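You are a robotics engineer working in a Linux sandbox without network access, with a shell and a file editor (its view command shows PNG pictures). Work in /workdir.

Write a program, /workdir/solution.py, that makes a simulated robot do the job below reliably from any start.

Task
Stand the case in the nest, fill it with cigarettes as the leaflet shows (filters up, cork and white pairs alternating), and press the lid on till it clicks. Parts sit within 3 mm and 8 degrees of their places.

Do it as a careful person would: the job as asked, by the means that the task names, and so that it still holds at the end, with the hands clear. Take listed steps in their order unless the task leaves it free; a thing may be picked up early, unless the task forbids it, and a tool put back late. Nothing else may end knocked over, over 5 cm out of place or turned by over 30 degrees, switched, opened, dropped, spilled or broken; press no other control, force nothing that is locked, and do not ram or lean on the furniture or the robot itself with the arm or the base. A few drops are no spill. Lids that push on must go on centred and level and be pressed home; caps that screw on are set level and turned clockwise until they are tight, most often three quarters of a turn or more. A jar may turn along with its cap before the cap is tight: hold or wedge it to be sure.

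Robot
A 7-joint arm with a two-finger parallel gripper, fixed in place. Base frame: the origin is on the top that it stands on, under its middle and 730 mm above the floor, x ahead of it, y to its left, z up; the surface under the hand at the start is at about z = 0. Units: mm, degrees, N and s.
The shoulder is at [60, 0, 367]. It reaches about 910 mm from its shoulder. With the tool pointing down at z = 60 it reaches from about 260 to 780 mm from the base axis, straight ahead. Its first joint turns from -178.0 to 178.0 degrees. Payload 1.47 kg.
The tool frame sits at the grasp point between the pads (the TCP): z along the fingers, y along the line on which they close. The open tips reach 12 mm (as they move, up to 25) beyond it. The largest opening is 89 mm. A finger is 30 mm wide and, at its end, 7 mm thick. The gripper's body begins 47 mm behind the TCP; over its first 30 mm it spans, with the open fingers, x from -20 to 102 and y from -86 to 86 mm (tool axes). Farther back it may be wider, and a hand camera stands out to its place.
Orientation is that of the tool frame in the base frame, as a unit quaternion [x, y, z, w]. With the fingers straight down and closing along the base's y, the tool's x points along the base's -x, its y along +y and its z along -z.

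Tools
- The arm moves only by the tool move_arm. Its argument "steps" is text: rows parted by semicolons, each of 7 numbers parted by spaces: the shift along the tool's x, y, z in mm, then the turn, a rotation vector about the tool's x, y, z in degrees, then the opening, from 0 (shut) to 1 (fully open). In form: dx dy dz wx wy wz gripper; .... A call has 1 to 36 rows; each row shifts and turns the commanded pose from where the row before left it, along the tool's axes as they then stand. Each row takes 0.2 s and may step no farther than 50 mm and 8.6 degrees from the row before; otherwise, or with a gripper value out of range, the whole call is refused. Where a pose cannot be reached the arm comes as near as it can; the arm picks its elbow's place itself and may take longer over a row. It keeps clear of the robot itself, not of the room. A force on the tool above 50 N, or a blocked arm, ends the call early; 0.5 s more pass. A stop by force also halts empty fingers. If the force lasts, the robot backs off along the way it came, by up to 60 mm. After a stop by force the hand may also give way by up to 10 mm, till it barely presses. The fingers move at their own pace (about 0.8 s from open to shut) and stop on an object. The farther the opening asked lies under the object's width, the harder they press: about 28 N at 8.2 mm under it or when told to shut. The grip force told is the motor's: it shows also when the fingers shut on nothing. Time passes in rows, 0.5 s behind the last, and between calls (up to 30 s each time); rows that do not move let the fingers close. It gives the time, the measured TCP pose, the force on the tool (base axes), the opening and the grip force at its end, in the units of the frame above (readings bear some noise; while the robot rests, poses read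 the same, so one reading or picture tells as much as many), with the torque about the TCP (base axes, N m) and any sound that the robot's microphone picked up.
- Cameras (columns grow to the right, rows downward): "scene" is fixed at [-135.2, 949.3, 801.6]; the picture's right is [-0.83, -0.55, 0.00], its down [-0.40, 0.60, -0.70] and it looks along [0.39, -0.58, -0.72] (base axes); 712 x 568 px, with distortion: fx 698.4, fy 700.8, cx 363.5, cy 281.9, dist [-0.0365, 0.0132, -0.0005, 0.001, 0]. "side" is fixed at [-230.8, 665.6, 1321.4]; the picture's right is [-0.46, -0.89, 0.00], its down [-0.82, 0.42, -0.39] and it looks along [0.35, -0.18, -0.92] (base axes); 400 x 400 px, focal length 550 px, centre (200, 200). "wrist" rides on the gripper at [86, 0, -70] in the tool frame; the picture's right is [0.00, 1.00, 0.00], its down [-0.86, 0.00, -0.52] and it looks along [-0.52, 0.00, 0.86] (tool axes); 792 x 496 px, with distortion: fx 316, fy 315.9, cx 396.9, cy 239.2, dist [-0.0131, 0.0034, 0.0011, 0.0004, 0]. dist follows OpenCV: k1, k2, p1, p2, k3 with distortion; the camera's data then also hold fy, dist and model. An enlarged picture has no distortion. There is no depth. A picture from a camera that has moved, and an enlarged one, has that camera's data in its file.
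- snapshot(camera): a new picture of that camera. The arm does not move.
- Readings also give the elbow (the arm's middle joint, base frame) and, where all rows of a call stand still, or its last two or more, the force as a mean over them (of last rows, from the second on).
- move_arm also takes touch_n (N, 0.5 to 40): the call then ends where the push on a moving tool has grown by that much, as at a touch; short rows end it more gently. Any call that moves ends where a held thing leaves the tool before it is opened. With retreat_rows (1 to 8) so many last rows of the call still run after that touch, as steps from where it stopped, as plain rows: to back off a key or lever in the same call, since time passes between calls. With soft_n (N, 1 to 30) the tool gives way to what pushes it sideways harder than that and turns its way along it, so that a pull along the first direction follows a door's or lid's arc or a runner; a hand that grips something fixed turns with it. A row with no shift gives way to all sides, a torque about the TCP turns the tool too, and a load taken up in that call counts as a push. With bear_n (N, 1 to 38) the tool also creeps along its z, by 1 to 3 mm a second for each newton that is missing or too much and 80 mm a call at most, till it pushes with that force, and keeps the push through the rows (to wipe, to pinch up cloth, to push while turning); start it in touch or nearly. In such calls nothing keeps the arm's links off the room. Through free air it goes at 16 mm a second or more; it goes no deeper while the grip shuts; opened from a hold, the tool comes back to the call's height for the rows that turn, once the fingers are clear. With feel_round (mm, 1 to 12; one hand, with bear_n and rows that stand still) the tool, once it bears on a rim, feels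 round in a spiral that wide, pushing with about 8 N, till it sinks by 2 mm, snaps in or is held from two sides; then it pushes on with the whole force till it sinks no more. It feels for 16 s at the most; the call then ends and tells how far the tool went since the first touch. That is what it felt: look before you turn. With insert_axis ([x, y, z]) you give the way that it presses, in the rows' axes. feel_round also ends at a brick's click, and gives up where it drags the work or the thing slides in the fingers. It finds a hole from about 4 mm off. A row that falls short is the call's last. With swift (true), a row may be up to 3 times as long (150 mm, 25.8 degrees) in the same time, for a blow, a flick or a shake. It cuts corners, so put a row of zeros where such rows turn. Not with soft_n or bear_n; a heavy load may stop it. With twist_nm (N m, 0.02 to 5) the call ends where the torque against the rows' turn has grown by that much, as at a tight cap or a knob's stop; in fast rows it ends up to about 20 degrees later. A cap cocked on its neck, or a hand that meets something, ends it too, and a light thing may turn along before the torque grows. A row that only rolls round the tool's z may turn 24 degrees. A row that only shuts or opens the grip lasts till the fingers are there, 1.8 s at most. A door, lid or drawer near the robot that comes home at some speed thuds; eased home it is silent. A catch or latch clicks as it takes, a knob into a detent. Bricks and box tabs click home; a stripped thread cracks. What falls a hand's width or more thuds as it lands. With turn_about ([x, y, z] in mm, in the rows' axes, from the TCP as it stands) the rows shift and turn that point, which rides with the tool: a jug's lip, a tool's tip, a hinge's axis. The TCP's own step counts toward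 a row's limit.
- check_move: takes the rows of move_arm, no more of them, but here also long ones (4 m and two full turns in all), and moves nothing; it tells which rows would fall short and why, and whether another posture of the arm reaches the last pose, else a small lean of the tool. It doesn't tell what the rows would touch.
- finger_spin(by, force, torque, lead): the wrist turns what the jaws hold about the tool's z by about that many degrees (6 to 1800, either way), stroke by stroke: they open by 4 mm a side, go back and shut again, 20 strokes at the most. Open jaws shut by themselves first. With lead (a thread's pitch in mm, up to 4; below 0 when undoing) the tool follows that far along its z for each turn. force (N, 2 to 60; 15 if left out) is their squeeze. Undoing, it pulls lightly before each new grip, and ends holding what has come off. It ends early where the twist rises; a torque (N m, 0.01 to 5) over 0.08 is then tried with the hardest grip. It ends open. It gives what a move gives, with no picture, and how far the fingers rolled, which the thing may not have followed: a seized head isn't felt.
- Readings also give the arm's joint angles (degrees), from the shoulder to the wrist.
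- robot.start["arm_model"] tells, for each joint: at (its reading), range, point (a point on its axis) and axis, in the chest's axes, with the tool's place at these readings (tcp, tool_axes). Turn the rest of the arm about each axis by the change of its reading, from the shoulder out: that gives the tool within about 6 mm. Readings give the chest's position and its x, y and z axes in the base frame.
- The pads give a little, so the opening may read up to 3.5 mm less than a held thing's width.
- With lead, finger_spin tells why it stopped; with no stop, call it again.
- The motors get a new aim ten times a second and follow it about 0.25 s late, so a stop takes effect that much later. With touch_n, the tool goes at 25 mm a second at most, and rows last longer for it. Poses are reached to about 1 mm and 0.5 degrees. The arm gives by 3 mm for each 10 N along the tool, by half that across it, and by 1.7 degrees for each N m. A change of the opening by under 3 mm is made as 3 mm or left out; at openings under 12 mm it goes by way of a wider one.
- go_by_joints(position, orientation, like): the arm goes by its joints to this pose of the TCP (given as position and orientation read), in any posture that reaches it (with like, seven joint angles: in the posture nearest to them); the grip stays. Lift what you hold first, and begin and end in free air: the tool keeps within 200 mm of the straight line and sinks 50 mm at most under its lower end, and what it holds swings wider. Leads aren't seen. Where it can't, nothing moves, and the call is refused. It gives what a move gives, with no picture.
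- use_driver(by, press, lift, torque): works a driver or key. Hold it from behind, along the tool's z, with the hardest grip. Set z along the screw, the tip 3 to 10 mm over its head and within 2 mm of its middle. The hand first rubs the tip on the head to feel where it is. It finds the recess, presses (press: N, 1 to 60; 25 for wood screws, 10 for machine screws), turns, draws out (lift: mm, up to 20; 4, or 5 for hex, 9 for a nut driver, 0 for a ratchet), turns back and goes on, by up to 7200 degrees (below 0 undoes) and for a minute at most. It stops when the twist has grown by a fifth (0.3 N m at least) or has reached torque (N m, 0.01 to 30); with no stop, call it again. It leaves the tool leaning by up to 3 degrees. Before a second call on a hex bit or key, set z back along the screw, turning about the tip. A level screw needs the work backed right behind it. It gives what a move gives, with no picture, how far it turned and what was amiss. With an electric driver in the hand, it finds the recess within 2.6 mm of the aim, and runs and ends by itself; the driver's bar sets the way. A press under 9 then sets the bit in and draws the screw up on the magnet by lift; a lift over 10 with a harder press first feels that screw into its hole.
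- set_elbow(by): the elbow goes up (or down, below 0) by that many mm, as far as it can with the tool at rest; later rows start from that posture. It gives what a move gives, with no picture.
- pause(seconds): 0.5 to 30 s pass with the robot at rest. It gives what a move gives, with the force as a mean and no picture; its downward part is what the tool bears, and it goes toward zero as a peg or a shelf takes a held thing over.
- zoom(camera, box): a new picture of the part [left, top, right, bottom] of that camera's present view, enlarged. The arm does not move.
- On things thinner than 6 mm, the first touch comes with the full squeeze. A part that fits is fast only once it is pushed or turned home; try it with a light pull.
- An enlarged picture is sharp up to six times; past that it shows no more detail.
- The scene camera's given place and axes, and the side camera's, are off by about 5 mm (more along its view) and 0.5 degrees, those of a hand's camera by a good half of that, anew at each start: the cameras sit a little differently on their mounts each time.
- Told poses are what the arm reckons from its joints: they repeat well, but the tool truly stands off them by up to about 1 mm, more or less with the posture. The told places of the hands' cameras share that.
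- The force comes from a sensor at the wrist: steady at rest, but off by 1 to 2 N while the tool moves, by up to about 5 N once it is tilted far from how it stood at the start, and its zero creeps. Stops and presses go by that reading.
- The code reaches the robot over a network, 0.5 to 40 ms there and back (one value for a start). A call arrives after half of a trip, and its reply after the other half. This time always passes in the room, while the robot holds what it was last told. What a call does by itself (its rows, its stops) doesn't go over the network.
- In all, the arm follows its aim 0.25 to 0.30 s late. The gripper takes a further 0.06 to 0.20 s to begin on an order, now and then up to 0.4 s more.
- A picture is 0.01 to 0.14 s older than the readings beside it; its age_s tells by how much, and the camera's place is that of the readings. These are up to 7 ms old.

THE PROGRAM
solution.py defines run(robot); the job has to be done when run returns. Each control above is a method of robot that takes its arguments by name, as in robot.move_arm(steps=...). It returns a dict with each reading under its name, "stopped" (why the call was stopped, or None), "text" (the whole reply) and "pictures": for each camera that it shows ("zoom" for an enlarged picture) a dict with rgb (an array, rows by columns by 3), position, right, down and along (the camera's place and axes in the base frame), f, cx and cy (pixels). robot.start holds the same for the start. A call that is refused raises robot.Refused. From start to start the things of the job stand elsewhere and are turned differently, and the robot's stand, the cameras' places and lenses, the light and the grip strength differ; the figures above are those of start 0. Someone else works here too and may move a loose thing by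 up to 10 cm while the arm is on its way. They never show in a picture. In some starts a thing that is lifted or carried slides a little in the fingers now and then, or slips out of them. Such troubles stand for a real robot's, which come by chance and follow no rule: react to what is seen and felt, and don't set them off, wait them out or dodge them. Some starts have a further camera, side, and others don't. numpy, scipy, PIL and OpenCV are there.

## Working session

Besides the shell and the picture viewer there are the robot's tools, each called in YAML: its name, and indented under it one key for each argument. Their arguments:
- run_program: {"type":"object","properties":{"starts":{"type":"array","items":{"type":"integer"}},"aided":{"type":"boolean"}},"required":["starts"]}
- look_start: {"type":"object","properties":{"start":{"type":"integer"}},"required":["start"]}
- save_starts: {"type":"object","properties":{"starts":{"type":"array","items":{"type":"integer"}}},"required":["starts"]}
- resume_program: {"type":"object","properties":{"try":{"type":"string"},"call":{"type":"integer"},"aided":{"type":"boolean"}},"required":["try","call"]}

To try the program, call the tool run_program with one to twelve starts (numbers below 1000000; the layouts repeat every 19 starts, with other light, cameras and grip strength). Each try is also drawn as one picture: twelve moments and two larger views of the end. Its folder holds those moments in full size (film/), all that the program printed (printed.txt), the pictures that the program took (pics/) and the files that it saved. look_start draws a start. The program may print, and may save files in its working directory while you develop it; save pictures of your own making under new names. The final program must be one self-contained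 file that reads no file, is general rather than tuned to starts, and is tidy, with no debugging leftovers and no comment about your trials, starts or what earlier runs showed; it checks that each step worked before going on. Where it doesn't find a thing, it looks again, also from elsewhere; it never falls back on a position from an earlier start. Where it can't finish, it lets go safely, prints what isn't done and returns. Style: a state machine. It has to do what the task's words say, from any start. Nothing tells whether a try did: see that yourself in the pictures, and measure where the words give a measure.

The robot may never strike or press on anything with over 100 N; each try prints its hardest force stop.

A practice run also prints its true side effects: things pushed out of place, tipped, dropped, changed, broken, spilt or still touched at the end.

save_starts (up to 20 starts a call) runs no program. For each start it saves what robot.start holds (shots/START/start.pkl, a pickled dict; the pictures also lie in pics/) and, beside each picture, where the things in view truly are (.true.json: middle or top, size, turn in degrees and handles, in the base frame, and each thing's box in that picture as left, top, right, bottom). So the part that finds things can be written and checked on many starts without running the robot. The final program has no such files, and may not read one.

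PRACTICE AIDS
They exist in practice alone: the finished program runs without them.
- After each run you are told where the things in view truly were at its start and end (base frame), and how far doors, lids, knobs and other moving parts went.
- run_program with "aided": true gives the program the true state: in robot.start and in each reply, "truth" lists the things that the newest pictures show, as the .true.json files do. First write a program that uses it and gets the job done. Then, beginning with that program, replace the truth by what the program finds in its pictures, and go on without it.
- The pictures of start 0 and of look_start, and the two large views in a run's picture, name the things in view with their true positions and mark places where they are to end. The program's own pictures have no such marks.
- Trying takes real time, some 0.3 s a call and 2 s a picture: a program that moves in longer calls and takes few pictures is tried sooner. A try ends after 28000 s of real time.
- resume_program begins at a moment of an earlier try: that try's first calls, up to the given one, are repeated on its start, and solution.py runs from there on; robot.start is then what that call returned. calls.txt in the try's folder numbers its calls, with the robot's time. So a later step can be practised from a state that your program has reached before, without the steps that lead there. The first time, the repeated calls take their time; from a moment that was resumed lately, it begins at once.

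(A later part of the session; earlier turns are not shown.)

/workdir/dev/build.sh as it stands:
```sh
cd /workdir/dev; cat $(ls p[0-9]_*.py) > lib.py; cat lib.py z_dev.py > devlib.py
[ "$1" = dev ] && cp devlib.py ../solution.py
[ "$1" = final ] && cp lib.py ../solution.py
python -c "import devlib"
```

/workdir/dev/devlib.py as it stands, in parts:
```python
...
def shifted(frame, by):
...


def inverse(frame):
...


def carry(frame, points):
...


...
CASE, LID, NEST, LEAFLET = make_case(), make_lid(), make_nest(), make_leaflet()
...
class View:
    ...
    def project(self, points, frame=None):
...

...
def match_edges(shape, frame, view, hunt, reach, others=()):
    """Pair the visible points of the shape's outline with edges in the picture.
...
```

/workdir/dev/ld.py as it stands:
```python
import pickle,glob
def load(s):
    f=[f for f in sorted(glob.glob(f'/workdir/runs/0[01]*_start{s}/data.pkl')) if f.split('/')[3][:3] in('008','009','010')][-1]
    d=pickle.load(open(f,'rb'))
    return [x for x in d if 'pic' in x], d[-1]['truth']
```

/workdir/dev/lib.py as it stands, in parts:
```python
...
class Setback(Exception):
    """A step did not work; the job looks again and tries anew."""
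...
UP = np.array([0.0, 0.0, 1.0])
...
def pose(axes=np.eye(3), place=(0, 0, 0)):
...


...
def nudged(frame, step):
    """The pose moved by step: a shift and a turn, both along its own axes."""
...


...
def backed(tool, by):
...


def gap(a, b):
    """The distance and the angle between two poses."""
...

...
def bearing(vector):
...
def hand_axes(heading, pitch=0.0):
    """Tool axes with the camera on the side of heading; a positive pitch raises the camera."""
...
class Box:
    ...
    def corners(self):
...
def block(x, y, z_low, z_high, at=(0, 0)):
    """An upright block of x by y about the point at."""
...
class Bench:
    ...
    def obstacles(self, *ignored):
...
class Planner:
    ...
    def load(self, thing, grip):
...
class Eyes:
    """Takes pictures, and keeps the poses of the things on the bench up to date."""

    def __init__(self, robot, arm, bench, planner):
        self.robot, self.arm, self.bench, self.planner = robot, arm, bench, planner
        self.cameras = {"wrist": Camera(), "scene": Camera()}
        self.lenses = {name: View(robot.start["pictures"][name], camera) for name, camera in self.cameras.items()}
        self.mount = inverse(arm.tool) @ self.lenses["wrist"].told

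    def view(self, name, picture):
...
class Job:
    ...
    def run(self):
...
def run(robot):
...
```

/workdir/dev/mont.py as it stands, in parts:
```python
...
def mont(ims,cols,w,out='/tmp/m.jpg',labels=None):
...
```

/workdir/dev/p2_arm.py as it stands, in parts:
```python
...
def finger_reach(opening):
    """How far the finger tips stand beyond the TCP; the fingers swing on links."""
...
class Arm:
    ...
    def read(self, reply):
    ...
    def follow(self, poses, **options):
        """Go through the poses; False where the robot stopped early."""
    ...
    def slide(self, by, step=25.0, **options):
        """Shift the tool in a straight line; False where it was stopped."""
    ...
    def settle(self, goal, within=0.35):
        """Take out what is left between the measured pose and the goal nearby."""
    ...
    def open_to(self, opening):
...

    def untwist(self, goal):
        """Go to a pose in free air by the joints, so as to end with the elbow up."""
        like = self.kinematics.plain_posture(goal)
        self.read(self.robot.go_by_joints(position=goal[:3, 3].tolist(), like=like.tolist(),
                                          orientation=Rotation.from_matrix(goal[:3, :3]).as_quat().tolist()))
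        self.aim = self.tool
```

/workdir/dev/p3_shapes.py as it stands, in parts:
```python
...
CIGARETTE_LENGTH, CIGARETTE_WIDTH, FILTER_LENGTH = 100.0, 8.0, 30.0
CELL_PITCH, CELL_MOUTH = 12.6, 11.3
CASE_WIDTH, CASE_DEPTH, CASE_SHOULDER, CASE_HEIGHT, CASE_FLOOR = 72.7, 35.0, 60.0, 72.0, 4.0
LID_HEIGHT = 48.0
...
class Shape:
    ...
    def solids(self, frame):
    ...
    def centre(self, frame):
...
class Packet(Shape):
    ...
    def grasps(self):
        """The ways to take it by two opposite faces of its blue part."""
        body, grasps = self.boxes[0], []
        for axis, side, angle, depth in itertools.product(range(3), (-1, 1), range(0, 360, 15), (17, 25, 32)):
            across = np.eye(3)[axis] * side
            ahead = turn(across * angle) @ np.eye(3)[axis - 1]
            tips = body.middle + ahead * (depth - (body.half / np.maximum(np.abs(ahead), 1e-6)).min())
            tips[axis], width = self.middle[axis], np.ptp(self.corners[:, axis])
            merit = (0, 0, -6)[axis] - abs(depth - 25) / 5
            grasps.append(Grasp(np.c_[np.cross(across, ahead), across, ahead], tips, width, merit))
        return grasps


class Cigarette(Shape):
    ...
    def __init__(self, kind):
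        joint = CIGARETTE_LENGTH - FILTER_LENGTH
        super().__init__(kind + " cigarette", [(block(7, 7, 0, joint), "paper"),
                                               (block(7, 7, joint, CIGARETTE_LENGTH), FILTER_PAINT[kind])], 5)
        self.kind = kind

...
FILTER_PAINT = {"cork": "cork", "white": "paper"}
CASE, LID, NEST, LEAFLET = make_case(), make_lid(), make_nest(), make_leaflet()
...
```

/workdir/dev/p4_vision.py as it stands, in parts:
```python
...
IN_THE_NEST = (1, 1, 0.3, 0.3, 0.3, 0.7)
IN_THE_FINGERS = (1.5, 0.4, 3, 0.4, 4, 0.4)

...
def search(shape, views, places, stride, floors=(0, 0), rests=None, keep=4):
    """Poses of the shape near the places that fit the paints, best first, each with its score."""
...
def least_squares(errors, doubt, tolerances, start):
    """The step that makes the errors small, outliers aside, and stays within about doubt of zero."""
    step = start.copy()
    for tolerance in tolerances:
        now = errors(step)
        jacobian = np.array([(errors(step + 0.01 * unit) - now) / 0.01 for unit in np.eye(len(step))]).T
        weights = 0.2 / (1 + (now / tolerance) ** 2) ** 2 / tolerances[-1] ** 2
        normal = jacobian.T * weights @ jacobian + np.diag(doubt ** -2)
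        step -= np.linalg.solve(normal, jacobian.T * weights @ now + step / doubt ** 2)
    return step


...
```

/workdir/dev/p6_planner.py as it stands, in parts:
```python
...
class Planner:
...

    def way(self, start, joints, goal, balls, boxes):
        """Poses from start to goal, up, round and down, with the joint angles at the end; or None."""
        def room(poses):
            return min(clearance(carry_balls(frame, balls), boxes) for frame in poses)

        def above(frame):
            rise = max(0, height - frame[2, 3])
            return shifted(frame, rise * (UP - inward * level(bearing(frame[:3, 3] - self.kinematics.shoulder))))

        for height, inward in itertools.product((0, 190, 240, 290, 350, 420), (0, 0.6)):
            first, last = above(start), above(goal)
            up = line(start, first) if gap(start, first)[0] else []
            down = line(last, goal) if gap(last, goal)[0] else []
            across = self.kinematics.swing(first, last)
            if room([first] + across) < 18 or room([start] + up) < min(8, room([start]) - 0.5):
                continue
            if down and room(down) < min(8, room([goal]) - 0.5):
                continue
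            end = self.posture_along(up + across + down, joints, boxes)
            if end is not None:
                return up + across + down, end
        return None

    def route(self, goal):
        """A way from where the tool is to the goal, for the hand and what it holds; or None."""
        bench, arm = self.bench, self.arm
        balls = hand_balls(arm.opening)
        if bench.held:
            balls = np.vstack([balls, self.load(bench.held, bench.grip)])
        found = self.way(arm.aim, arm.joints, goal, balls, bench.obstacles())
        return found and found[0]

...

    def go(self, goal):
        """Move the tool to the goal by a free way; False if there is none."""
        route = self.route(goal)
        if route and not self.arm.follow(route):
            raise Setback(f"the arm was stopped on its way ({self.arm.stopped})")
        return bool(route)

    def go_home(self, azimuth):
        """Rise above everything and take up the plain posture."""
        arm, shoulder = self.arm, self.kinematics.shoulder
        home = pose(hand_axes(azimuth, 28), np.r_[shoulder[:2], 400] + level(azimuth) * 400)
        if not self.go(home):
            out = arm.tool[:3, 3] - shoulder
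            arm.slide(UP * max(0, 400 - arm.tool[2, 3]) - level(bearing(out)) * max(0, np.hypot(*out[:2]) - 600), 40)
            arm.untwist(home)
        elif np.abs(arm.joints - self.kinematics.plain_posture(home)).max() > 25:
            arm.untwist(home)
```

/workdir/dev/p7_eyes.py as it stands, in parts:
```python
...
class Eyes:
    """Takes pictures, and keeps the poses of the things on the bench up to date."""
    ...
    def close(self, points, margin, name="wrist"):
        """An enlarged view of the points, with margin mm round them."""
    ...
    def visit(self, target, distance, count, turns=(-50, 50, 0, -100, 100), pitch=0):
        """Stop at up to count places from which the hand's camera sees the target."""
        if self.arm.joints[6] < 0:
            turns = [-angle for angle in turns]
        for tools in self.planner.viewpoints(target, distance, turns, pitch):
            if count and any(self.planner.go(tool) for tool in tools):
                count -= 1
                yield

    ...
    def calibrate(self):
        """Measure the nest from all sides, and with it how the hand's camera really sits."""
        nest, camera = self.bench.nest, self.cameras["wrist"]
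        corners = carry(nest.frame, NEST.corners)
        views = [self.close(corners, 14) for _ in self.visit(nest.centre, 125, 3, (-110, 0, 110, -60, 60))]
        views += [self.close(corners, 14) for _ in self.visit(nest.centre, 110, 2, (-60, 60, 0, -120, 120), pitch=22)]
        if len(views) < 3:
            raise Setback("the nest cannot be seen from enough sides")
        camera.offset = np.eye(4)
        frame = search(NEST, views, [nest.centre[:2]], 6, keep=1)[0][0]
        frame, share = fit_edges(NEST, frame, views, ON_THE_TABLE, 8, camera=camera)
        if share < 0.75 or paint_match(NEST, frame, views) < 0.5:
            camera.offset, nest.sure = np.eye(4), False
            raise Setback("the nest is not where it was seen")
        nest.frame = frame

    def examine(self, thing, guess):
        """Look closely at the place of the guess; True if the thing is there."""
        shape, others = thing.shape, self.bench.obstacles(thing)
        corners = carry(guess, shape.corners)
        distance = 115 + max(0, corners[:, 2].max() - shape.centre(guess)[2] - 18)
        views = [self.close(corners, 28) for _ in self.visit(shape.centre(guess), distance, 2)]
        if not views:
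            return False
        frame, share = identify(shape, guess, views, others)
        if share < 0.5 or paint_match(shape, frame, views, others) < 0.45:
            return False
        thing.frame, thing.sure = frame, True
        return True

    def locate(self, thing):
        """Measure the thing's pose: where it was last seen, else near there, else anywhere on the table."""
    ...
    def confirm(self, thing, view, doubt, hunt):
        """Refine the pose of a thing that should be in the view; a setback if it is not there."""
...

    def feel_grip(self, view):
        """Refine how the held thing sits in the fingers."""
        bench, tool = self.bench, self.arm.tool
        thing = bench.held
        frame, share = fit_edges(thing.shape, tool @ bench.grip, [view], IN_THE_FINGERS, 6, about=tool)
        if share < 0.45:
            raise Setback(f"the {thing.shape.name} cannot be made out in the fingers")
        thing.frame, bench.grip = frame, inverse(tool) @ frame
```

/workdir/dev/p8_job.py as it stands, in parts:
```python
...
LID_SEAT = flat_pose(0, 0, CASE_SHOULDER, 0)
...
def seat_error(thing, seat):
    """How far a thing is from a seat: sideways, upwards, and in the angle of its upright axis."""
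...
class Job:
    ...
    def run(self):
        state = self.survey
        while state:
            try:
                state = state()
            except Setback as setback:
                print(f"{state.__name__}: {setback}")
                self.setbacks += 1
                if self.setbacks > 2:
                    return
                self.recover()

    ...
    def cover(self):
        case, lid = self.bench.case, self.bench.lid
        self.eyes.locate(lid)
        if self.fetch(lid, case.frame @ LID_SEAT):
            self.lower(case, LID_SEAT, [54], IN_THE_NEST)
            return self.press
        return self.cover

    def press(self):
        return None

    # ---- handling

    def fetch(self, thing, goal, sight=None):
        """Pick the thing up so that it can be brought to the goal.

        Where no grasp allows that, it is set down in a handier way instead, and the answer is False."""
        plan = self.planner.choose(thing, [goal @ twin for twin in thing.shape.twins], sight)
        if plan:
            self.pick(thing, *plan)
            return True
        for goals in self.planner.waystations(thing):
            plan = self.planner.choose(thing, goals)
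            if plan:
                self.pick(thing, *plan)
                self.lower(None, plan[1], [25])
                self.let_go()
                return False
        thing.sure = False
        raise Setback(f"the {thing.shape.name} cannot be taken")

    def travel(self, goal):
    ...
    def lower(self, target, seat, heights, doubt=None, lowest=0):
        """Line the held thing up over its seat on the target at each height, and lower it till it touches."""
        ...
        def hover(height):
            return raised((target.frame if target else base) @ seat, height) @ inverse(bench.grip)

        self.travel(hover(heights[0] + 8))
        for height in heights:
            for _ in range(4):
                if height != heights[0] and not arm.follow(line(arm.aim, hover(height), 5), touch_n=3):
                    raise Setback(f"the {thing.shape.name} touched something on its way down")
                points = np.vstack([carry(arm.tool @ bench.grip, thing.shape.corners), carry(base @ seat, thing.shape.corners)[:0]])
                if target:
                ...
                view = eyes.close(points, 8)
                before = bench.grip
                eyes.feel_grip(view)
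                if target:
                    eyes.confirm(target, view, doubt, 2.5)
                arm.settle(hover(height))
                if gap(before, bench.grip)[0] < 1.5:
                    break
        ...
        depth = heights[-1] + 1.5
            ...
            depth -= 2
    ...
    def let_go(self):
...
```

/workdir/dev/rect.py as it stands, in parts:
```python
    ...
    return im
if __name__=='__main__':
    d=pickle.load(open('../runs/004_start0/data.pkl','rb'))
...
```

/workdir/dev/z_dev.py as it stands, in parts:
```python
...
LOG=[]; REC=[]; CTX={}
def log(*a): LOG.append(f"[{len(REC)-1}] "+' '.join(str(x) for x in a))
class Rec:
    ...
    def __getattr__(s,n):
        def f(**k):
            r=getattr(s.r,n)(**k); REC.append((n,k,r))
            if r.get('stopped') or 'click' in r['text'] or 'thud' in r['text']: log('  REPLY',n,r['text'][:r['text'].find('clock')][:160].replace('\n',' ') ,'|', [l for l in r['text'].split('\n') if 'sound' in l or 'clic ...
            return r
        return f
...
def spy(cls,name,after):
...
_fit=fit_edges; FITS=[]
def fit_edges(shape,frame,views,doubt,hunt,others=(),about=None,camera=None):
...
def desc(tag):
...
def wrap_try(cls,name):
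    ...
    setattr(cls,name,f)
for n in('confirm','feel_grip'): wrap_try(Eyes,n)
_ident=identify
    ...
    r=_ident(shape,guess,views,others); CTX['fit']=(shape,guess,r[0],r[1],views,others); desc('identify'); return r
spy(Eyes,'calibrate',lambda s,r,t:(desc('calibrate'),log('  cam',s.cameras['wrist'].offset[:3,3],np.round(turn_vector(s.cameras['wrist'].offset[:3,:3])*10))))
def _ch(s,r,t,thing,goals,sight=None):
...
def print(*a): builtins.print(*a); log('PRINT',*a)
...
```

run_program:
  starts: [0]
  aided: true

```text
start 0: the program ran to its end; ended at 277 s after 177 calls; force stops 0; side effects: none; picture: runs/012_start0/film.png
truly, at the start (base frame, mm): packing nest middle [264.0, 480.0, 18.0], turned -153.0 degrees; cigarette case middle [237.0, 216.0, 47.0], turned -38.0 degrees; cork-tipped cigarette middle [225.0, 730.0, 61.0], turned 90.0 degrees; cork-tipped cigarette middle [225.0, 675.0, 61.0], turned 90.0 degrees; cork-tipped cigarette middle [225.0, 620.0, 61.0], turned 90.0 degrees; cork-tipped cigarette middle [305.0, 730.0, 61.0], turned 90.0 degrees; cork-tipped cigarette middle [305.0, 675.0, 61.0], turned 90.0 degrees; cork-tipped cigarette middle [305.0, 620.0, 61.0], turned 90.0 degrees; white-tipped cigarette middle [305.0, 275.0, 61.0], turned 90.0 degrees; white-tipped cigarette middle [305.0, 225.0, 61.0], turned 90.0 degrees; white-tipped cigarette middle [305.0, 175.0, 61.0], turned 90.0 degrees; white-tipped cigarette middle [305.0, 125.0, 61.0], turned 90.0 degrees; case lid middle [380.0, 94.0, 18.0], turned -85.0 degrees
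truly, at the end (base frame, mm): packing nest middle [264.0, 480.0, 18.0], turned -153.0 degrees; cigarette case middle [262.0, 479.0, 52.0], turned -153.0 degrees; cork-tipped cigarette middle [225.0, 730.0, 61.0], turned 90.0 degrees; cork-tipped cigarette middle [263.0, 473.0, 70.0], turned 90.0 degrees; cork-tipped cigarette middle [241.0, 461.0, 68.0], turned 87.0 degrees; cork-tipped cigarette middle [305.0, 730.0, 61.0], turned 90.0 degrees; cork-tipped cigarette middle [305.0, 675.0, 61.0], turned 90.0 degrees; cork-tipped cigarette middle [236.0, 472.0, 68.0], turned 86.0 degrees; white-tipped cigarette middle [305.0, 275.0, 61.0], turned 90.0 degrees; white-tipped cigarette middle [305.0, 225.0, 61.0], turned 90.0 degrees; white-tipped cigarette middle [305.0, 175.0, 61.0], turned 90.0 degrees; white-tipped cigarette middle [305.0, 125.0, 61.0], turned 90.0 degrees; case lid middle [380.0, 94.0, 18.0], turned -85.0 degrees; cork tip stand middle [265.0, 675.0, 23.0], turned -90.0 degrees; white tip stand middle [265.0, 200.0, 23.0], turned -90.0 degrees; case leaflet middle [534.0, 347.0, 133.0], turned -88.0 degrees
fill: the cork cigarette is not where it was seen
fill: the cork cigarette is not to be found
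fill: the arm was stopped on its way (None)
calls 178 cpu 51
```

```bash
cd /workdir/runs; cat $(ls -d 0* | tail -1)/log.txt | cut -c1-220 | head -90
```

```text
[26] calibrate nest [263.5 479.7  18.1] tilt 0.0 moved [-0.1  1.   0.1] 1.5deg q0.90 m0.95 err [-0.5 -0.3  0.1] tilt 0
[26]   cam [ 3.  -0.7  1.3] [-1. -3.  1.]
[30] identify case [236.7 216.   47.5] tilt 0.1 moved [ 2.1  1.4 -2.3] 179.3deg q0.85 m0.67 err [-0.3 -0.   0.5] tilt 0
[30] choose case 2 w35 lean 15/15 head 142/27 to [263.5 479.7  14.1] 0.1s
[32] confirm case [236.3 215.7  47.5] tilt 0.1 moved [-0.4 -0.3 -0. ] 0.1deg q0.85 m0.84 err [-0.7 -0.3  0.5] tilt 0
[38] grip True 34.1
[41] feel_grip case [260.7 480.2  93.3] tilt 0.7 moved [-2.3 -1.1  0.1] 0.6deg q0.84 m0.59 err [-2.3 -0.8  0.3] tilt 0
[41] confirm nest [263.3 479.5  18. ] tilt 0.0 moved [-0.2 -0.2 -0. ] 0.0deg q0.90 m0.98 err [-0.7 -0.5  0. ] tilt 0
[45] feel_grip case [262.4 479.2  86.3] tilt 0.1 moved [-0.5 -0.1  0.2] 0.3deg q0.86 m0.60 err [-2.6 -0.8  0.3] tilt 1
[45] confirm nest [263.1 479.6  18. ] tilt 0.0 moved [-0.2  0.1  0. ] 0.0deg q0.83 m0.98 err [-0.9 -0.4  0. ] tilt 0
[49]   REPLY move_arm  | [] [-0.5, -0.5, 1.4] 34.1
[51] let go
[55] identify case [264.3 479.5  50.2] tilt 0.1 moved [  1.6  -0.5 -19.9] 180.0deg q0.81 m0.88 err [-0.7 -0.5  0.2] tilt 0
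[55] choose cork cigarette 24 w8 lean 0/0 head 76/72 to [244.8 462.3  58.1] 0.0s
[57] confirm cork cigarette [224.2 618.9  61. ] tilt 0.0 moved [ 2.2 -2.2  0. ] 0.0deg q0.99 m0.54 err [-0.8 -1.1  0. ] tilt 0
[62] grip True 7.7
[65] feel_grip cork cigarette [245.2 461.4 186.1] tilt 0.4 moved [-0.1  0.5  0.1] 0.4deg q0.91 m0.70 err [-0.8 -0.6  0.1] tilt 0
[65] confirm case [264.3 479.6  50.1] tilt 0.1 moved [ 0.1  0.1 -0.1] 0.0deg q0.65 m0.86 err [-0.7 -0.4  0.1] tilt 0
[70] feel_grip cork cigarette [245.6 461.6 143.5] tilt 0.2 moved [-0.   0.2 -0.2] 0.1deg q0.88 m0.65 err [-0.4 -0.4  0.5] tilt 0
[70] confirm case [264.3 479.6  50.1] tilt 0.2 moved [ 0.  0. -0.] 0.2deg q0.75 m0.94 err [-0.7 -0.4  0.1] tilt 0
[74]   REPLY move_arm  | [] [-0.1, -0.1, 0.7] 7.7
[76] let go
[77] confirm cork cigarette [244.6 461.8  68.4] tilt 0.1 moved [-0.2 -0.6  0.4] 0.3deg q1.00 m0.34 err [-0.4 -0.2  0.4] tilt 0
[77] choose cork cigarette 24 w8 lean 0/0 head 76/72 to [239.1 473.7  58. ] 0.1s
[79] confirm cork cigarette [304.1 619.   61. ] tilt 0.0 moved [ 2.2 -2.9  0. ] 0.0deg q0.97 m0.60 err [-0.9 -1.   0. ] tilt 0
[85] grip True 7.7
[88] feel_grip cork cigarette [239.6 474.3 186.3] tilt 0.3 moved [-0.   0.1  0.9] 0.0deg q0.96 m0.74 err [-0.4 -0.7  0.3] tilt 0
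[88] confirm case [264.3 479.5  50.1] tilt 0.3 moved [-0.1 -0.1 -0. ] 0.1deg q0.71 m0.93 err [-0.7 -0.5  0.1] tilt 0
[91] feel_grip cork cigarette [239.2 473.9 143.4] tilt 0.3 moved [-0.1  0.4 -0.1] 0.2deg q0.95 m0.66 err [-0.8 -0.1  0.4] tilt 0
[91] confirm case [264.3 479.5  50. ] tilt 0.3 moved [ 0.   0.1 -0. ] 0.1deg q0.79 m0.93 err [-0.7 -0.5  0. ] tilt 0
[97] let go
[98] confirm cork cigarette [239.5 472.7  68.2] tilt 0.3 moved [ 0.5 -0.7  0.3] 0.3deg q0.95 m0.29 err [-0.5 -0.3  0.2] tilt 0
[98] choose cork cigarette 24 w8 lean 10/10 head 76/72 to [267.3 474.1  58. ] 0.0s
[100] confirm cork cigarette [223.7 674.5  61. ] tilt 0.1 moved [ 2.3 -1.6 -0. ] 0.1deg q1.00 m0.29 err [-1.3 -0.5 -0. ] tilt 0
[106] grip True 7.7
[109] feel_grip cork cigarette [268.4 473.9 185.5] tilt 1.0 moved [-0.2  0.4  0.8] 0.2deg q0.90 m0.66 err [-0.6 -0.1  0.5] tilt 1
[109] confirm case [264.2 479.4  50.1] tilt 0.3 moved [-0.1 -0.1  0. ] 0.1deg q0.69 m0.89 err [-0.8  0.4  0.1] tilt 0
[114] feel_grip cork cigarette [267.6 474.1 143. ] tilt 0.5 moved [-0.1  0.3  0.4] 0.1deg q0.85 m0.62 err [-0.4  0.1  1. ] tilt 0
[114] confirm case [264.2 479.3  50.2] tilt 0.3 moved [-0.  -0.1  0.1] 0.1deg q0.83 m0.94 err [-0.8  0.3  0.2] tilt 0
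[120] let go
[121] confirm cork cigarette [267.2 473.9  67.9] tilt 0.3 moved [ 0.2  0.2 -0.3] 0.6deg q0.98 m0.09 err [-0.8 -0.1 -0.1] tilt 0
[121] PRINT fill: the cork cigarette is not where it was seen
[127] identify cork cigarette [267.3 474.5  69. ] tilt 0.5 moved [0.2 0.8 0.9] 0.4deg q0.87 m0.23 err [-0.7  0.5  1. ] tilt 0
[136] identify cork cigarette [228.7 497.    8.6] tilt 91.3 moved [24.1  1.9 -3.9] 160.5deg q0.21 m0.40 err [ -6.3  27.  -60.4] tilt 7
[140] identify cork cigarette [241.1 516.1  10.8] tilt 95.6 moved [-1.9 -0.9 -2. ] 2.2deg q0.13 m0.88 err [  6.1  46.1 -58.2] tilt 7
[144] identify cork cigarette [302.9 533.2  13.1] tilt 98.3 moved [1.  0.6 1.7] 1.9deg q0.20 m0.51 err [ 40.9  62.2 -58.9] tilt 7
[161] identify cork cigarette [309.  535.2  14.7] tilt 91.2 moved [6.9 2.4 5.3] 15.6deg q0.34 m0.46 err [ 47.   64.2 -57.3] tilt 7
[165] identify cork cigarette [200.7 494.3  10. ] tilt 90.5 moved [ 1.7  1.6 -1. ] 5.7deg q0.18 m0.34 err [-34.3  24.3 -59. ] tilt 7
[165] PRINT fill: the cork cigarette is not to be found
[171] identify cork cigarette [240.7 495.   14.5] tilt 88.9 moved [-26.4  21.3 -53.7] 106.0deg q0.14 m0.56 err [  5.7  25.  -54.5] tilt 7
[177] PRINT fill: the arm was stopped on its way (None)
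```

```bash
cd /workdir/dev; cat > rp.py <<'E'
"""replay a recorded try offline: python rp.py RUN [upto]"""
import sys,glob,pickle,cv2,numpy as np
def folder(n): return sorted(glob.glob(f'/workdir/runs/{n}*'))[-1]
def records(n):
    R=pickle.load(open(folder(n)+'/rec.pkl','rb'))
    for _,_,r in R:
        for p in r['pictures'].values(): p['rgb']=cv2.imdecode(p['rgb'],1)
    return R
class End(BaseException): pass
class Fake:
    Refused=RuntimeError
    def __init__(s,R,upto): s.R=R; s.k=0; s.start=R[0][2]; s.upto=upto
    def __getattr__(s,n):
        def f(**k):
            if s.k+1>=min(len(s.R),s.upto+1): raise End
            s.k+=1
            if s.R[s.k][0]!=n: print('DIVERGED at',s.k,n,s.R[s.k][0]); raise End
            return s.R[s.k][2]
        return f
def replay(n,upto=10**6):
    import devlib
    devlib.CTX['replay']=1; devlib.REC.clear(); devlib.LOG.clear()
    try: devlib.run(Fake(records(n),upto))
    except End: pass
    return devlib.CTX['job']
if __name__=='__main__':
    from mont import mont
    R=records(sys.argv[1]); idx=eval(sys.argv[2]); idx=[i for i in idx if i<len(R) and R[i][2]['pictures']]
    mont([list(R[i][2]['pictures'].values())[0]['rgb'] for i in idx],int(sys.argv[3]),int(sys.argv[4]),labels=idx)
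E
python rp.py 012 "[41,57,65,70,121,125,127,129,131,132,169,171]" 4 480; python - <<'E'
import sys; sys.path.insert(0,'/workdir/dev')
from rp import *
R=records('012')
for i in list(range(120,132))+list(range(172,178)):
    n,k,r=R[i]; print(i,n,k.get('steps','').count(';')+1,r.get('position'),r.get('contact_force'),r.get('joint angles'),r['stopped'])
print(R[49][2]['stopped'],R[49][2]['text'][:200]); print(R[177][2]['text'][:300])
E
```

```text
120 move_arm 3 [263.4, 460.8, 203.8] [0.1, 0.1, -0.4] [45.1, 11.5, 20.9, 129.0, -6.0, 30.4, -2.6] None
121 zoom 1 None None None None
122 move_arm 1 [263.6, 460.9, 203.8] [-0.2, 0.1, -0.1] [45.1, 11.5, 20.8, 129.0, -6.0, 30.4, -2.6] None
123 move_arm 3 [264.1, 461.0, 263.9] [-0.1, 0.1, 0.0] [43.8, 4.7, 22.3, 125.7, -1.4, 39.9, -5.8] None
124 move_arm 6 [272.4, 462.9, 215.3] [0.2, -0.7, 0.4] [41.5, 16.8, 25.1, 117.0, -9.4, 48.0, -44.4] None
125 zoom 1 None None None None
126 move_arm 14 [255.4, 470.3, 215.1] [0.0, -0.2, 0.0] [54.6, 15.8, 13.4, 117.0, -4.7, 47.8, 54.5] None
127 zoom 1 None None None None
128 move_arm 3 [300.9, 487.6, 319.9] [0.1, -0.2, 0.1] [51.5, 14.8, 13.6, 100.0, -3.6, 65.6, 45.0] None
129 snapshot 1 None None None None
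130 move_arm 13 [254.6, 508.0, 319.7] [0.2, 0.0, -0.1] [46.0, 15.9, 26.0, 99.9, -7.6, 65.9, -37.1] None
131 snapshot 1 None None None None
172 move_arm 3 [300.6, 485.2, 321.2] [0.1, 0.0, 0.2] [31.9, 16.6, 35.8, 100.4, -10.3, 66.2, 49.4] None
173 snapshot 1 None None None None
174 move_arm 13 [252.9, 505.7, 320.1] [0.2, -0.3, 0.4] [24.3, 20.4, 51.7, 100.6, -17.5, 66.9, -30.2] None
175 snapshot 1 None None None None
176 snapshot 1 None None None None
177 move_arm 6 [225.8, 470.8, 136.0] [7.4, 3.3, 19.4] [29.9, 29.5, 41.9, 121.9, -34.6, 38.5, -27.5] None
stopped in row 7: the force on the tool changed by as much as was asked; the commanded pose now lies on the row's line, as far along as the tool got clock: 110.8
position: [272.0, 484.7, 93.6]
orientation: [0.964, 0.234, -0.121, 0.032]
contact_force: [-0.5, -0.5, 1.4]
moment: [0.01, 0.06, -0.02]
width: 34.1
gripper_force: 26.4
joint angles: [50.4,
clock: 276.6
position: [225.8, 470.8, 136.0]
orientation: [0.476, 0.879, 0.018, 0.012]
contact_force: [7.4, 3.3, 19.4]
moment: [0.12, -0.66, 0.06]
width: 59.3
gripper_force: 7.9
joint angles: [29.9, 29.5, 41.9, 121.9, -34.6, 38.5, -27.5]
elbow: [197.1, 119.1, 603.0]
joints allow a turn about the too
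```

View /tmp/m.jpg

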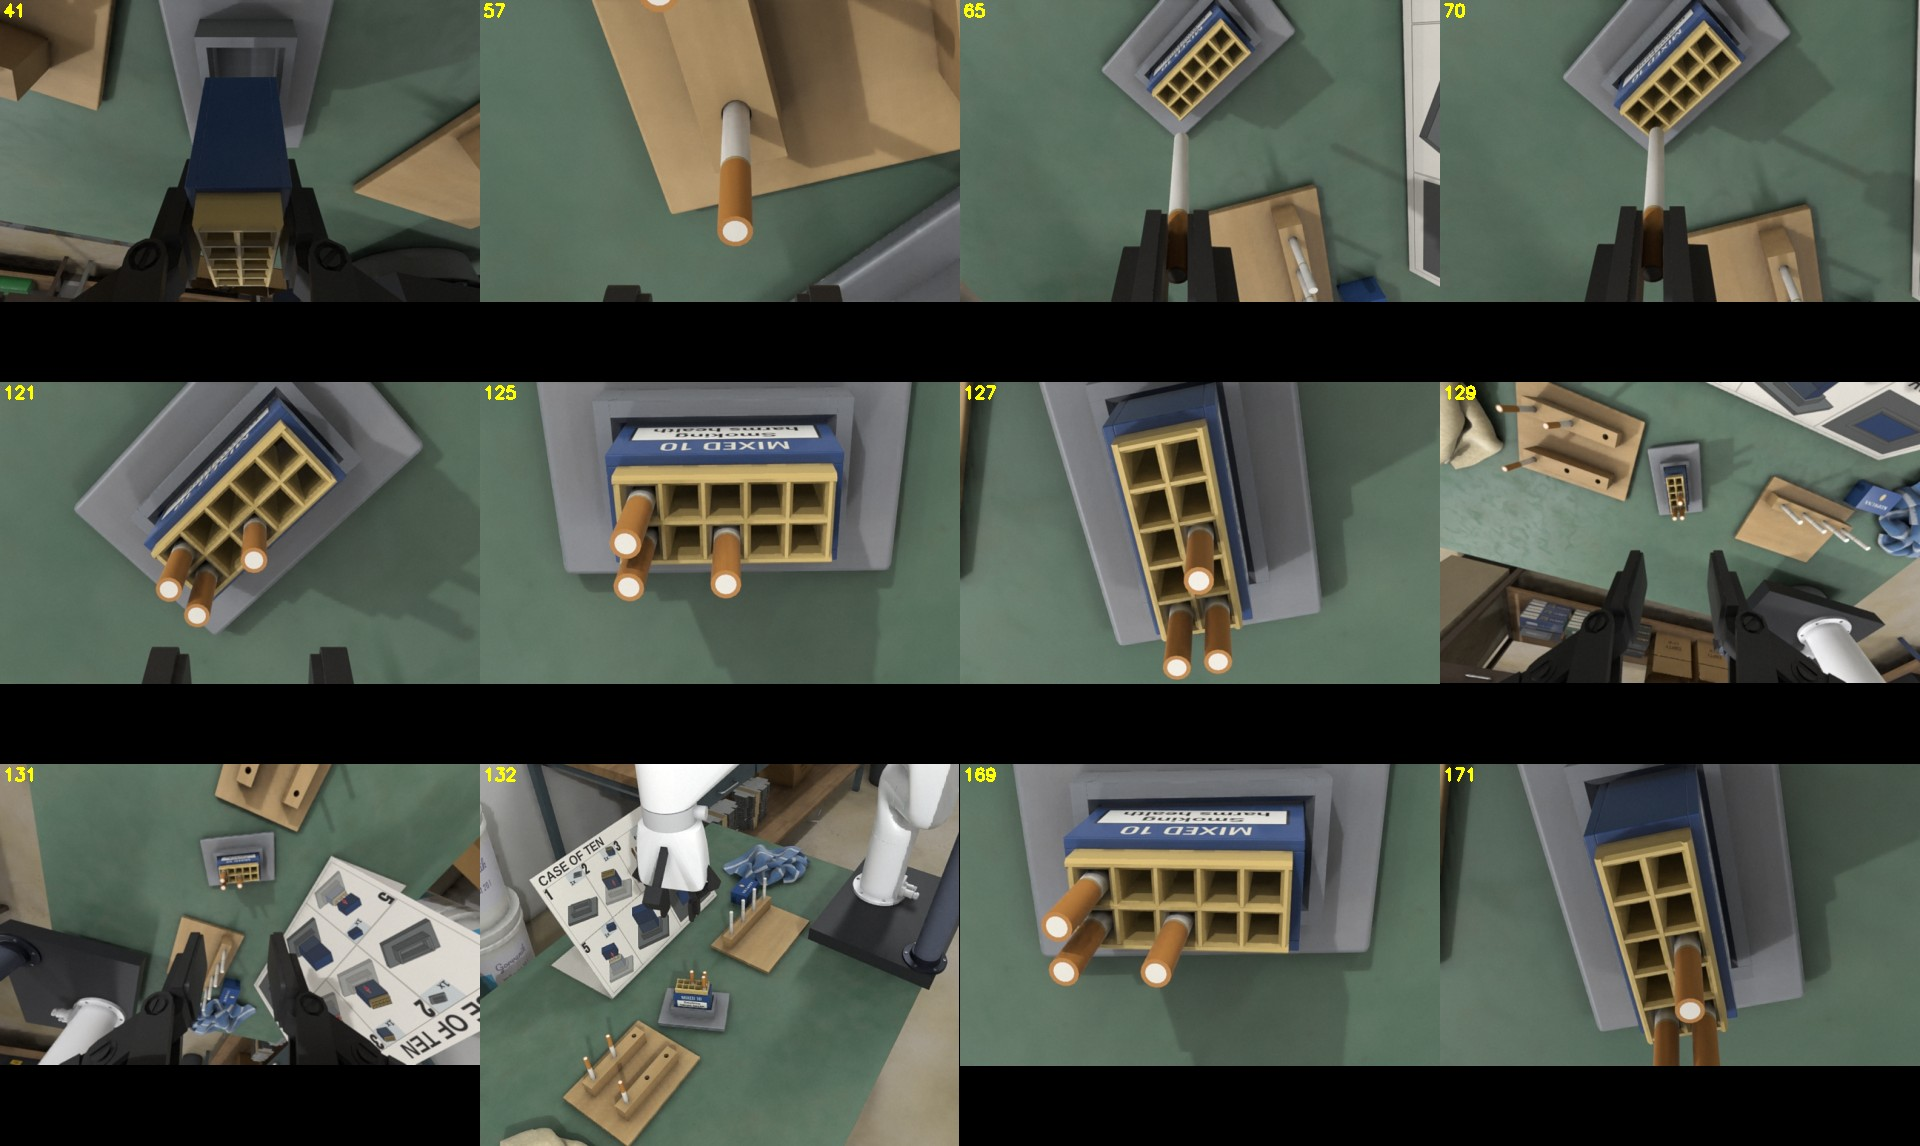

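```bash
cd /workdir/dev; cat > /tmp/a.py <<'E'
import sys; sys.path.insert(0,'/workdir/dev')
from rp import *
import devlib as D
from devlib import *
from t_util import draw,mont
import t_util
j=replay('012',41)
v=D.CTX['fit'][4][0]; f=j.bench.case.frame
prior=shifted(f,(2.3,1.1,0))
def dr(f):
    im=cv2.resize(v.rgb,None,fx=2,fy=2,interpolation=cv2.INTER_CUBIC); im=(255*(im/255.)**.6).astype(np.uint8)
    own,n,pl,c=match_edges(CASE,f,v,0,.8)
    for p in v.project(carry(f,own)): cv2.circle(im,tuple(int((c*2+.5)*16) for c in p),20,(255,0,0),-1,16,4)
    return im[150:,450:1150]
print(v.focal,v.centre); mont([dr(f),dr(prior)],2,900)
for dim in range(1): print(inverse(j.arm.tool)@f)
E
python /tmp/a.py
```

```text
calls 42 cpu 32
428.0 [406.  211.6]
[[-0.97 -0.   -0.25  5.14]
 [-0.    1.    0.   -0.14]
 [ 0.25  0.   -0.97 60.36]
 [ 0.    0.    0.    1.  ]]
```

View /tmp/m.jpg

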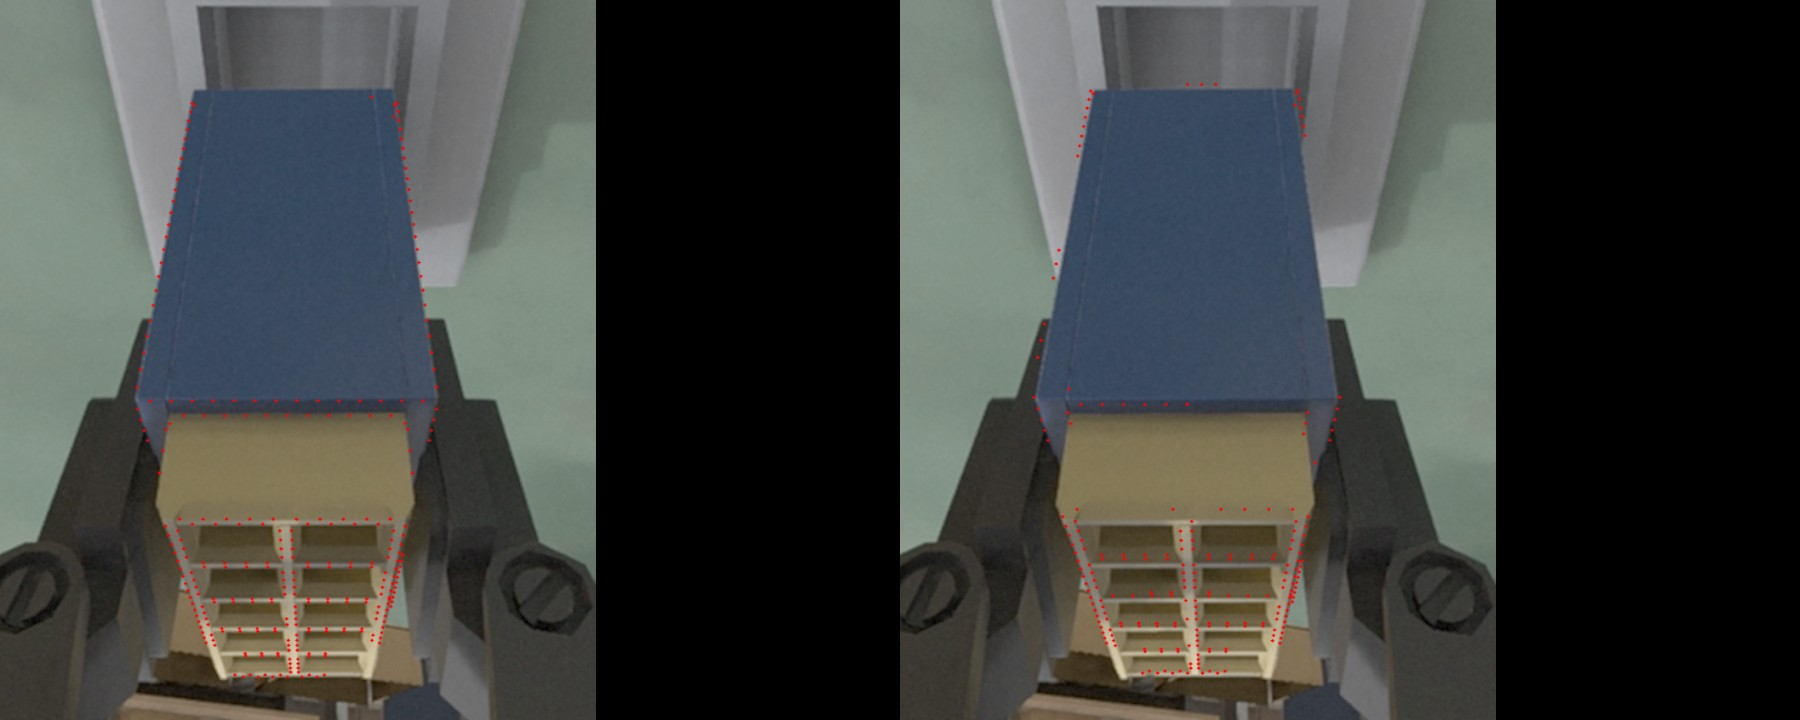

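```bash
cd /workdir/dev; python - <<'E'
def sub(f,a,b,n=1):
    s=open(f).read(); assert a in s,(f,a); open(f,'w').write(s.replace(a,b))
def cut(f,a,b,new):
    s=open(f).read(); i=s.index(a); j=s.index(b,i) if b else len(s); open(f,'w').write(s[:i]+new+s[j:])
sub('p3_shapes.py',"= 72.7, 35.0, 60.0","= 72.5, 34.8, 60.0")
sub('p3_shapes.py','''        super().__init__(kind + " cigarette", [(block(7, 7, 0, joint), "paper"),
                                               (block(7, 7, joint, CIGARETTE_LENGTH), FILTER_PAINT[kind])], 5)''','''        solids = [(block(7, 7, 0, joint), "paper"), (block(7, 7, joint, CIGARETTE_LENGTH), FILTER_PAINT[kind])]
        super().__init__(kind + " cigarette", solids, 5, mark=lambda point, normal, paint: None if normal[2] else paint)''')
sub('p3_shapes.py',"merit = (0, 0, -6)[axis]","merit = (2, 0, -6)[axis]")
sub('p4_vision.py',"weights = 0.2 /","weights = 0.1 /")
sub('p4_vision.py',"IN_THE_FINGERS =","FIXED = (0.01,) * 6\nIN_THE_FINGERS =")
sub('p6_planner.py','''    def way(self, start, joints, goal, balls, boxes):''','''    def way(self, start, joints, goal, balls, boxes, spare=1.0):''')
sub('p6_planner.py','''        for height, inward in itertools''','''        if room([goal]) < spare:
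            return None
        for height, inward in itertools''')
sub('p6_planner.py',"def route(self, goal):","def route(self, goal, spare):")
sub('p6_planner.py',"balls, bench.obstacles())","balls, bench.obstacles(), spare)")
cut('p6_planner.py',"    def go(self, goal):","    def go_home",'''    def go(self, goal, spare=1.0):
        """Move the tool by a free way to a goal that has that much room to spare; False if there is none."""
        arm = self.arm
        if abs(arm.joints[2]) > 30:
            arm.raise_elbow()
        route = self.route(goal, spare)
        if route and not arm.follow(route):
            raise Setback("the arm was stopped on its way")
        return bool(route)

''')
sub('p2_arm.py','''    def untwist(''','''    def raise_elbow(self):
        self.read(self.robot.set_elbow(by=150))

    def untwist(''')
sub('p7_eyes.py',"self.planner.go(tool) for","self.planner.go(tool, spare=22) for")
sub('p7_eyes.py','''        distance = 115 + max(0, corners[:, 2].max() - shape.centre(guess)[2] - 18)
''','''        distance = max(150, corners[:, 2].max() + 100) - shape.centre(guess)[2]
''')
sub('p7_eyes.py','''        nest.frame = frame

''','''        nest.frame = frame
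        self.calibrate_scene()

    def calibrate_scene(self):
        """Shift the scene camera so that it sees the nest where the hand's camera does."""
        nest, camera = self.bench.nest, self.cameras["scene"]
        view = self.close(carry(nest.frame, NEST.corners), 35, "scene")
        seen = search(NEST, [view], [nest.centre[:2]], 9, keep=1)[0][0]
        camera.offset = inverse(view.told) @ shifted(view.frame, nest.centre - NEST.centre(seen))
        fit_edges(NEST, nest.frame, [view], FIXED, 5, camera=camera)
        camera.doubt = (1, 1, 1, 0.03, 0.03, 0.1)

''')
cut('p7_eyes.py',"    def feel_grip",None,'''    def compare(self, target=None, doubt=None):
        """Measure how the held thing sits in the fingers, and where the target under it is."""
        bench, tool, thing = self.bench, self.arm.tool, self.bench.held
        thing.frame = tool @ bench.grip
        points = carry(thing.frame, thing.shape.corners)
        if target:
            points = np.vstack([points, carry(target.frame, target.shape.boxes[-1].corners())])
        views = [self.close(points, 8)]
        if target:
            self.confirm(target, views[0], doubt, 2.5)
            scene = self.close(points, 10, "scene")
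            before = scene.camera.offset
            if fit_edges(target.shape, target.frame, [scene], FIXED, 2.5, bench.obstacles(target) + thing.solids(), camera=scene.camera)[1] > 0.55:
                views.append(scene)
            else:
                scene.camera.offset = before
        pads = backed(tool, -15)
        starts = [nudged(pads, (0, 0, 0, 0, angle, 0)) @ inverse(pads) @ thing.frame for angle in (0, -4, 4, -9, 9)]
        fits = [fit_edges(thing.shape, start, views, IN_THE_FINGERS, 5, bench.obstacles(), about=pads) for start in starts]
        frame, share = max(fits, key=lambda fit: fit[1] - gap(fit[0], thing.frame)[1] / 200)
        if share < 0.45:
            raise Setback(f"the {thing.shape.name} cannot be made out in the fingers")
        thing.frame, bench.grip = frame, inverse(tool) @ frame
''')
cut('p8_job.py',"                points = np.vstack([carry(arm.tool","                arm.settle(hover",'''                before = bench.grip
                eyes.compare(target, doubt)
''')
cut('p8_job.py',"        self.eyes.locate(lid)\n","    # ---- handling",'''        self.eyes.locate(lid)
        aside, above, leaning = seat_error(lid, case.frame @ LID_SEAT)
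        if aside < 3 and above < 12 and leaning < 6:
            return self.press
        if self.fetch(lid, case.frame @ LID_SEAT):
            self.lower(case, LID_SEAT, [54], IN_THE_NEST)
            self.let_go()
        return self.cover

    def press(self):
        arm, lid = self.arm, self.bench.lid
        top = carry(lid.frame, UP * LID_HEIGHT)
        tools = [pose(hand_axes(bearing(lid.frame[:3, 0]) + angle), top + UP * (finger_reach(0) + 15)) for angle in (0, 180)]
        arm.open_to(0)
        self.travel(min(tools, key=self.planner.strain))
        arm.settle(min(tools, key=self.planner.strain))
        arm.slide(-UP * 20, 3, touch_n=4)
        for force in (10, 20, 30, 38):
            arm.follow([arm.aim] * 8, bear_n=force)
            print(force, arm.tool[2, 3] - finger_reach(0), arm.force, arm.clicks)
            if arm.clicks:
                break
        arm.slide(UP * 60)
        self.eyes.locate(lid)
        print(seat_error(lid, self.bench.case.frame @ LID_SEAT))
        return None

''')
sub('p8_job.py',"self.setbacks > 2","self.setbacks > 1")
sub('z_dev.py',"for n in('confirm','feel_grip'): wrap_try(Eyes,n)",'''wrap_try(Eyes,'confirm')
_cmp=Eyes.compare
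def compare(s,*a,**k):
    t=s.bench.held; b=s.arm.tool@s.bench.grip
    try: _cmp(s,*a,**k)
    finally:
        sh,_,_,_,views,others=CTX['fit']; f=t.frame
        if sh is t.shape: CTX['fit']=(sh,b,f,_fit(sh,f,views,FIXED,0,others)[1],views,others); desc(f'  held({len(views)})')
Eyes.compare=compare
spy(Arm,'raise_elbow',lambda s,r,t:log('elbow',s.joints))
spy(Eyes,'calibrate_scene',lambda s,r,t:desc('scene cal'))''')
sub('z_dev.py',"r['text'][:r['text'].find('clock')][:160].replace('\\n',' ') ,'|'","(r['stopped'] or '')[:70],r.get('position'),'|'")
sub('z_dev.py',"(desc('calibrate'),log(","(log(")
E
sh build.sh dev
```

```text
(no output)
```

run_program:
  starts: [0]
  aided: true

```text
start 0: the program ran to its end; ended at 262 s after 211 calls; force stops 0; side effects: none; picture: runs/013_start0/film.png
truly, at the start (base frame, mm): packing nest middle [264.0, 480.0, 18.0], turned -153.0 degrees; cigarette case middle [237.0, 216.0, 47.0], turned -38.0 degrees; cork-tipped cigarette middle [225.0, 730.0, 61.0], turned 90.0 degrees; cork-tipped cigarette middle [225.0, 675.0, 61.0], turned 90.0 degrees; cork-tipped cigarette middle [225.0, 620.0, 61.0], turned 90.0 degrees; cork-tipped cigarette middle [305.0, 730.0, 61.0], turned 90.0 degrees; cork-tipped cigarette middle [305.0, 675.0, 61.0], turned 90.0 degrees; cork-tipped cigarette middle [305.0, 620.0, 61.0], turned 90.0 degrees; white-tipped cigarette middle [305.0, 275.0, 61.0], turned 90.0 degrees; white-tipped cigarette middle [305.0, 225.0, 61.0], turned 90.0 degrees; white-tipped cigarette middle [305.0, 175.0, 61.0], turned 90.0 degrees; white-tipped cigarette middle [305.0, 125.0, 61.0], turned 90.0 degrees; case lid middle [380.0, 94.0, 18.0], turned -85.0 degrees
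truly, at the end (base frame, mm): packing nest middle [264.0, 480.0, 18.0], turned -153.0 degrees; cigarette case middle [264.0, 480.0, 50.0], turned -152.0 degrees; cork-tipped cigarette middle [225.0, 730.0, 61.0], turned 90.0 degrees; cork-tipped cigarette middle [266.0, 473.0, 68.0], turned 133.0 degrees; cork-tipped cigarette middle [245.0, 462.0, 68.0], turned 88.0 degrees; cork-tipped cigarette middle [305.0, 730.0, 61.0], turned 90.0 degrees; cork-tipped cigarette middle [261.0, 485.0, 68.0], turned 85.0 degrees; cork-tipped cigarette middle [238.0, 474.0, 68.0], turned 88.0 degrees; white-tipped cigarette middle [305.0, 275.0, 61.0], turned 90.0 degrees; white-tipped cigarette middle [305.0, 225.0, 61.0], turned 90.0 degrees; white-tipped cigarette middle [305.0, 175.0, 61.0], turned 90.0 degrees; white-tipped cigarette middle [305.0, 125.0, 61.0], turned 90.0 degrees; case lid middle [380.0, 94.0, 18.0], turned -85.0 degrees; cork tip stand middle [265.0, 675.0, 23.0], turned -90.0 degrees; case leaflet middle [534.0, 347.0, 133.0], turned -88.0 degrees; white tip stand middle [265.0, 200.0, 23.0], turned -90.0 degrees
fill: the cork cigarette is not where it was seen
fill: the cork cigarette is not where it was seen
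calls 212 cpu 46
```

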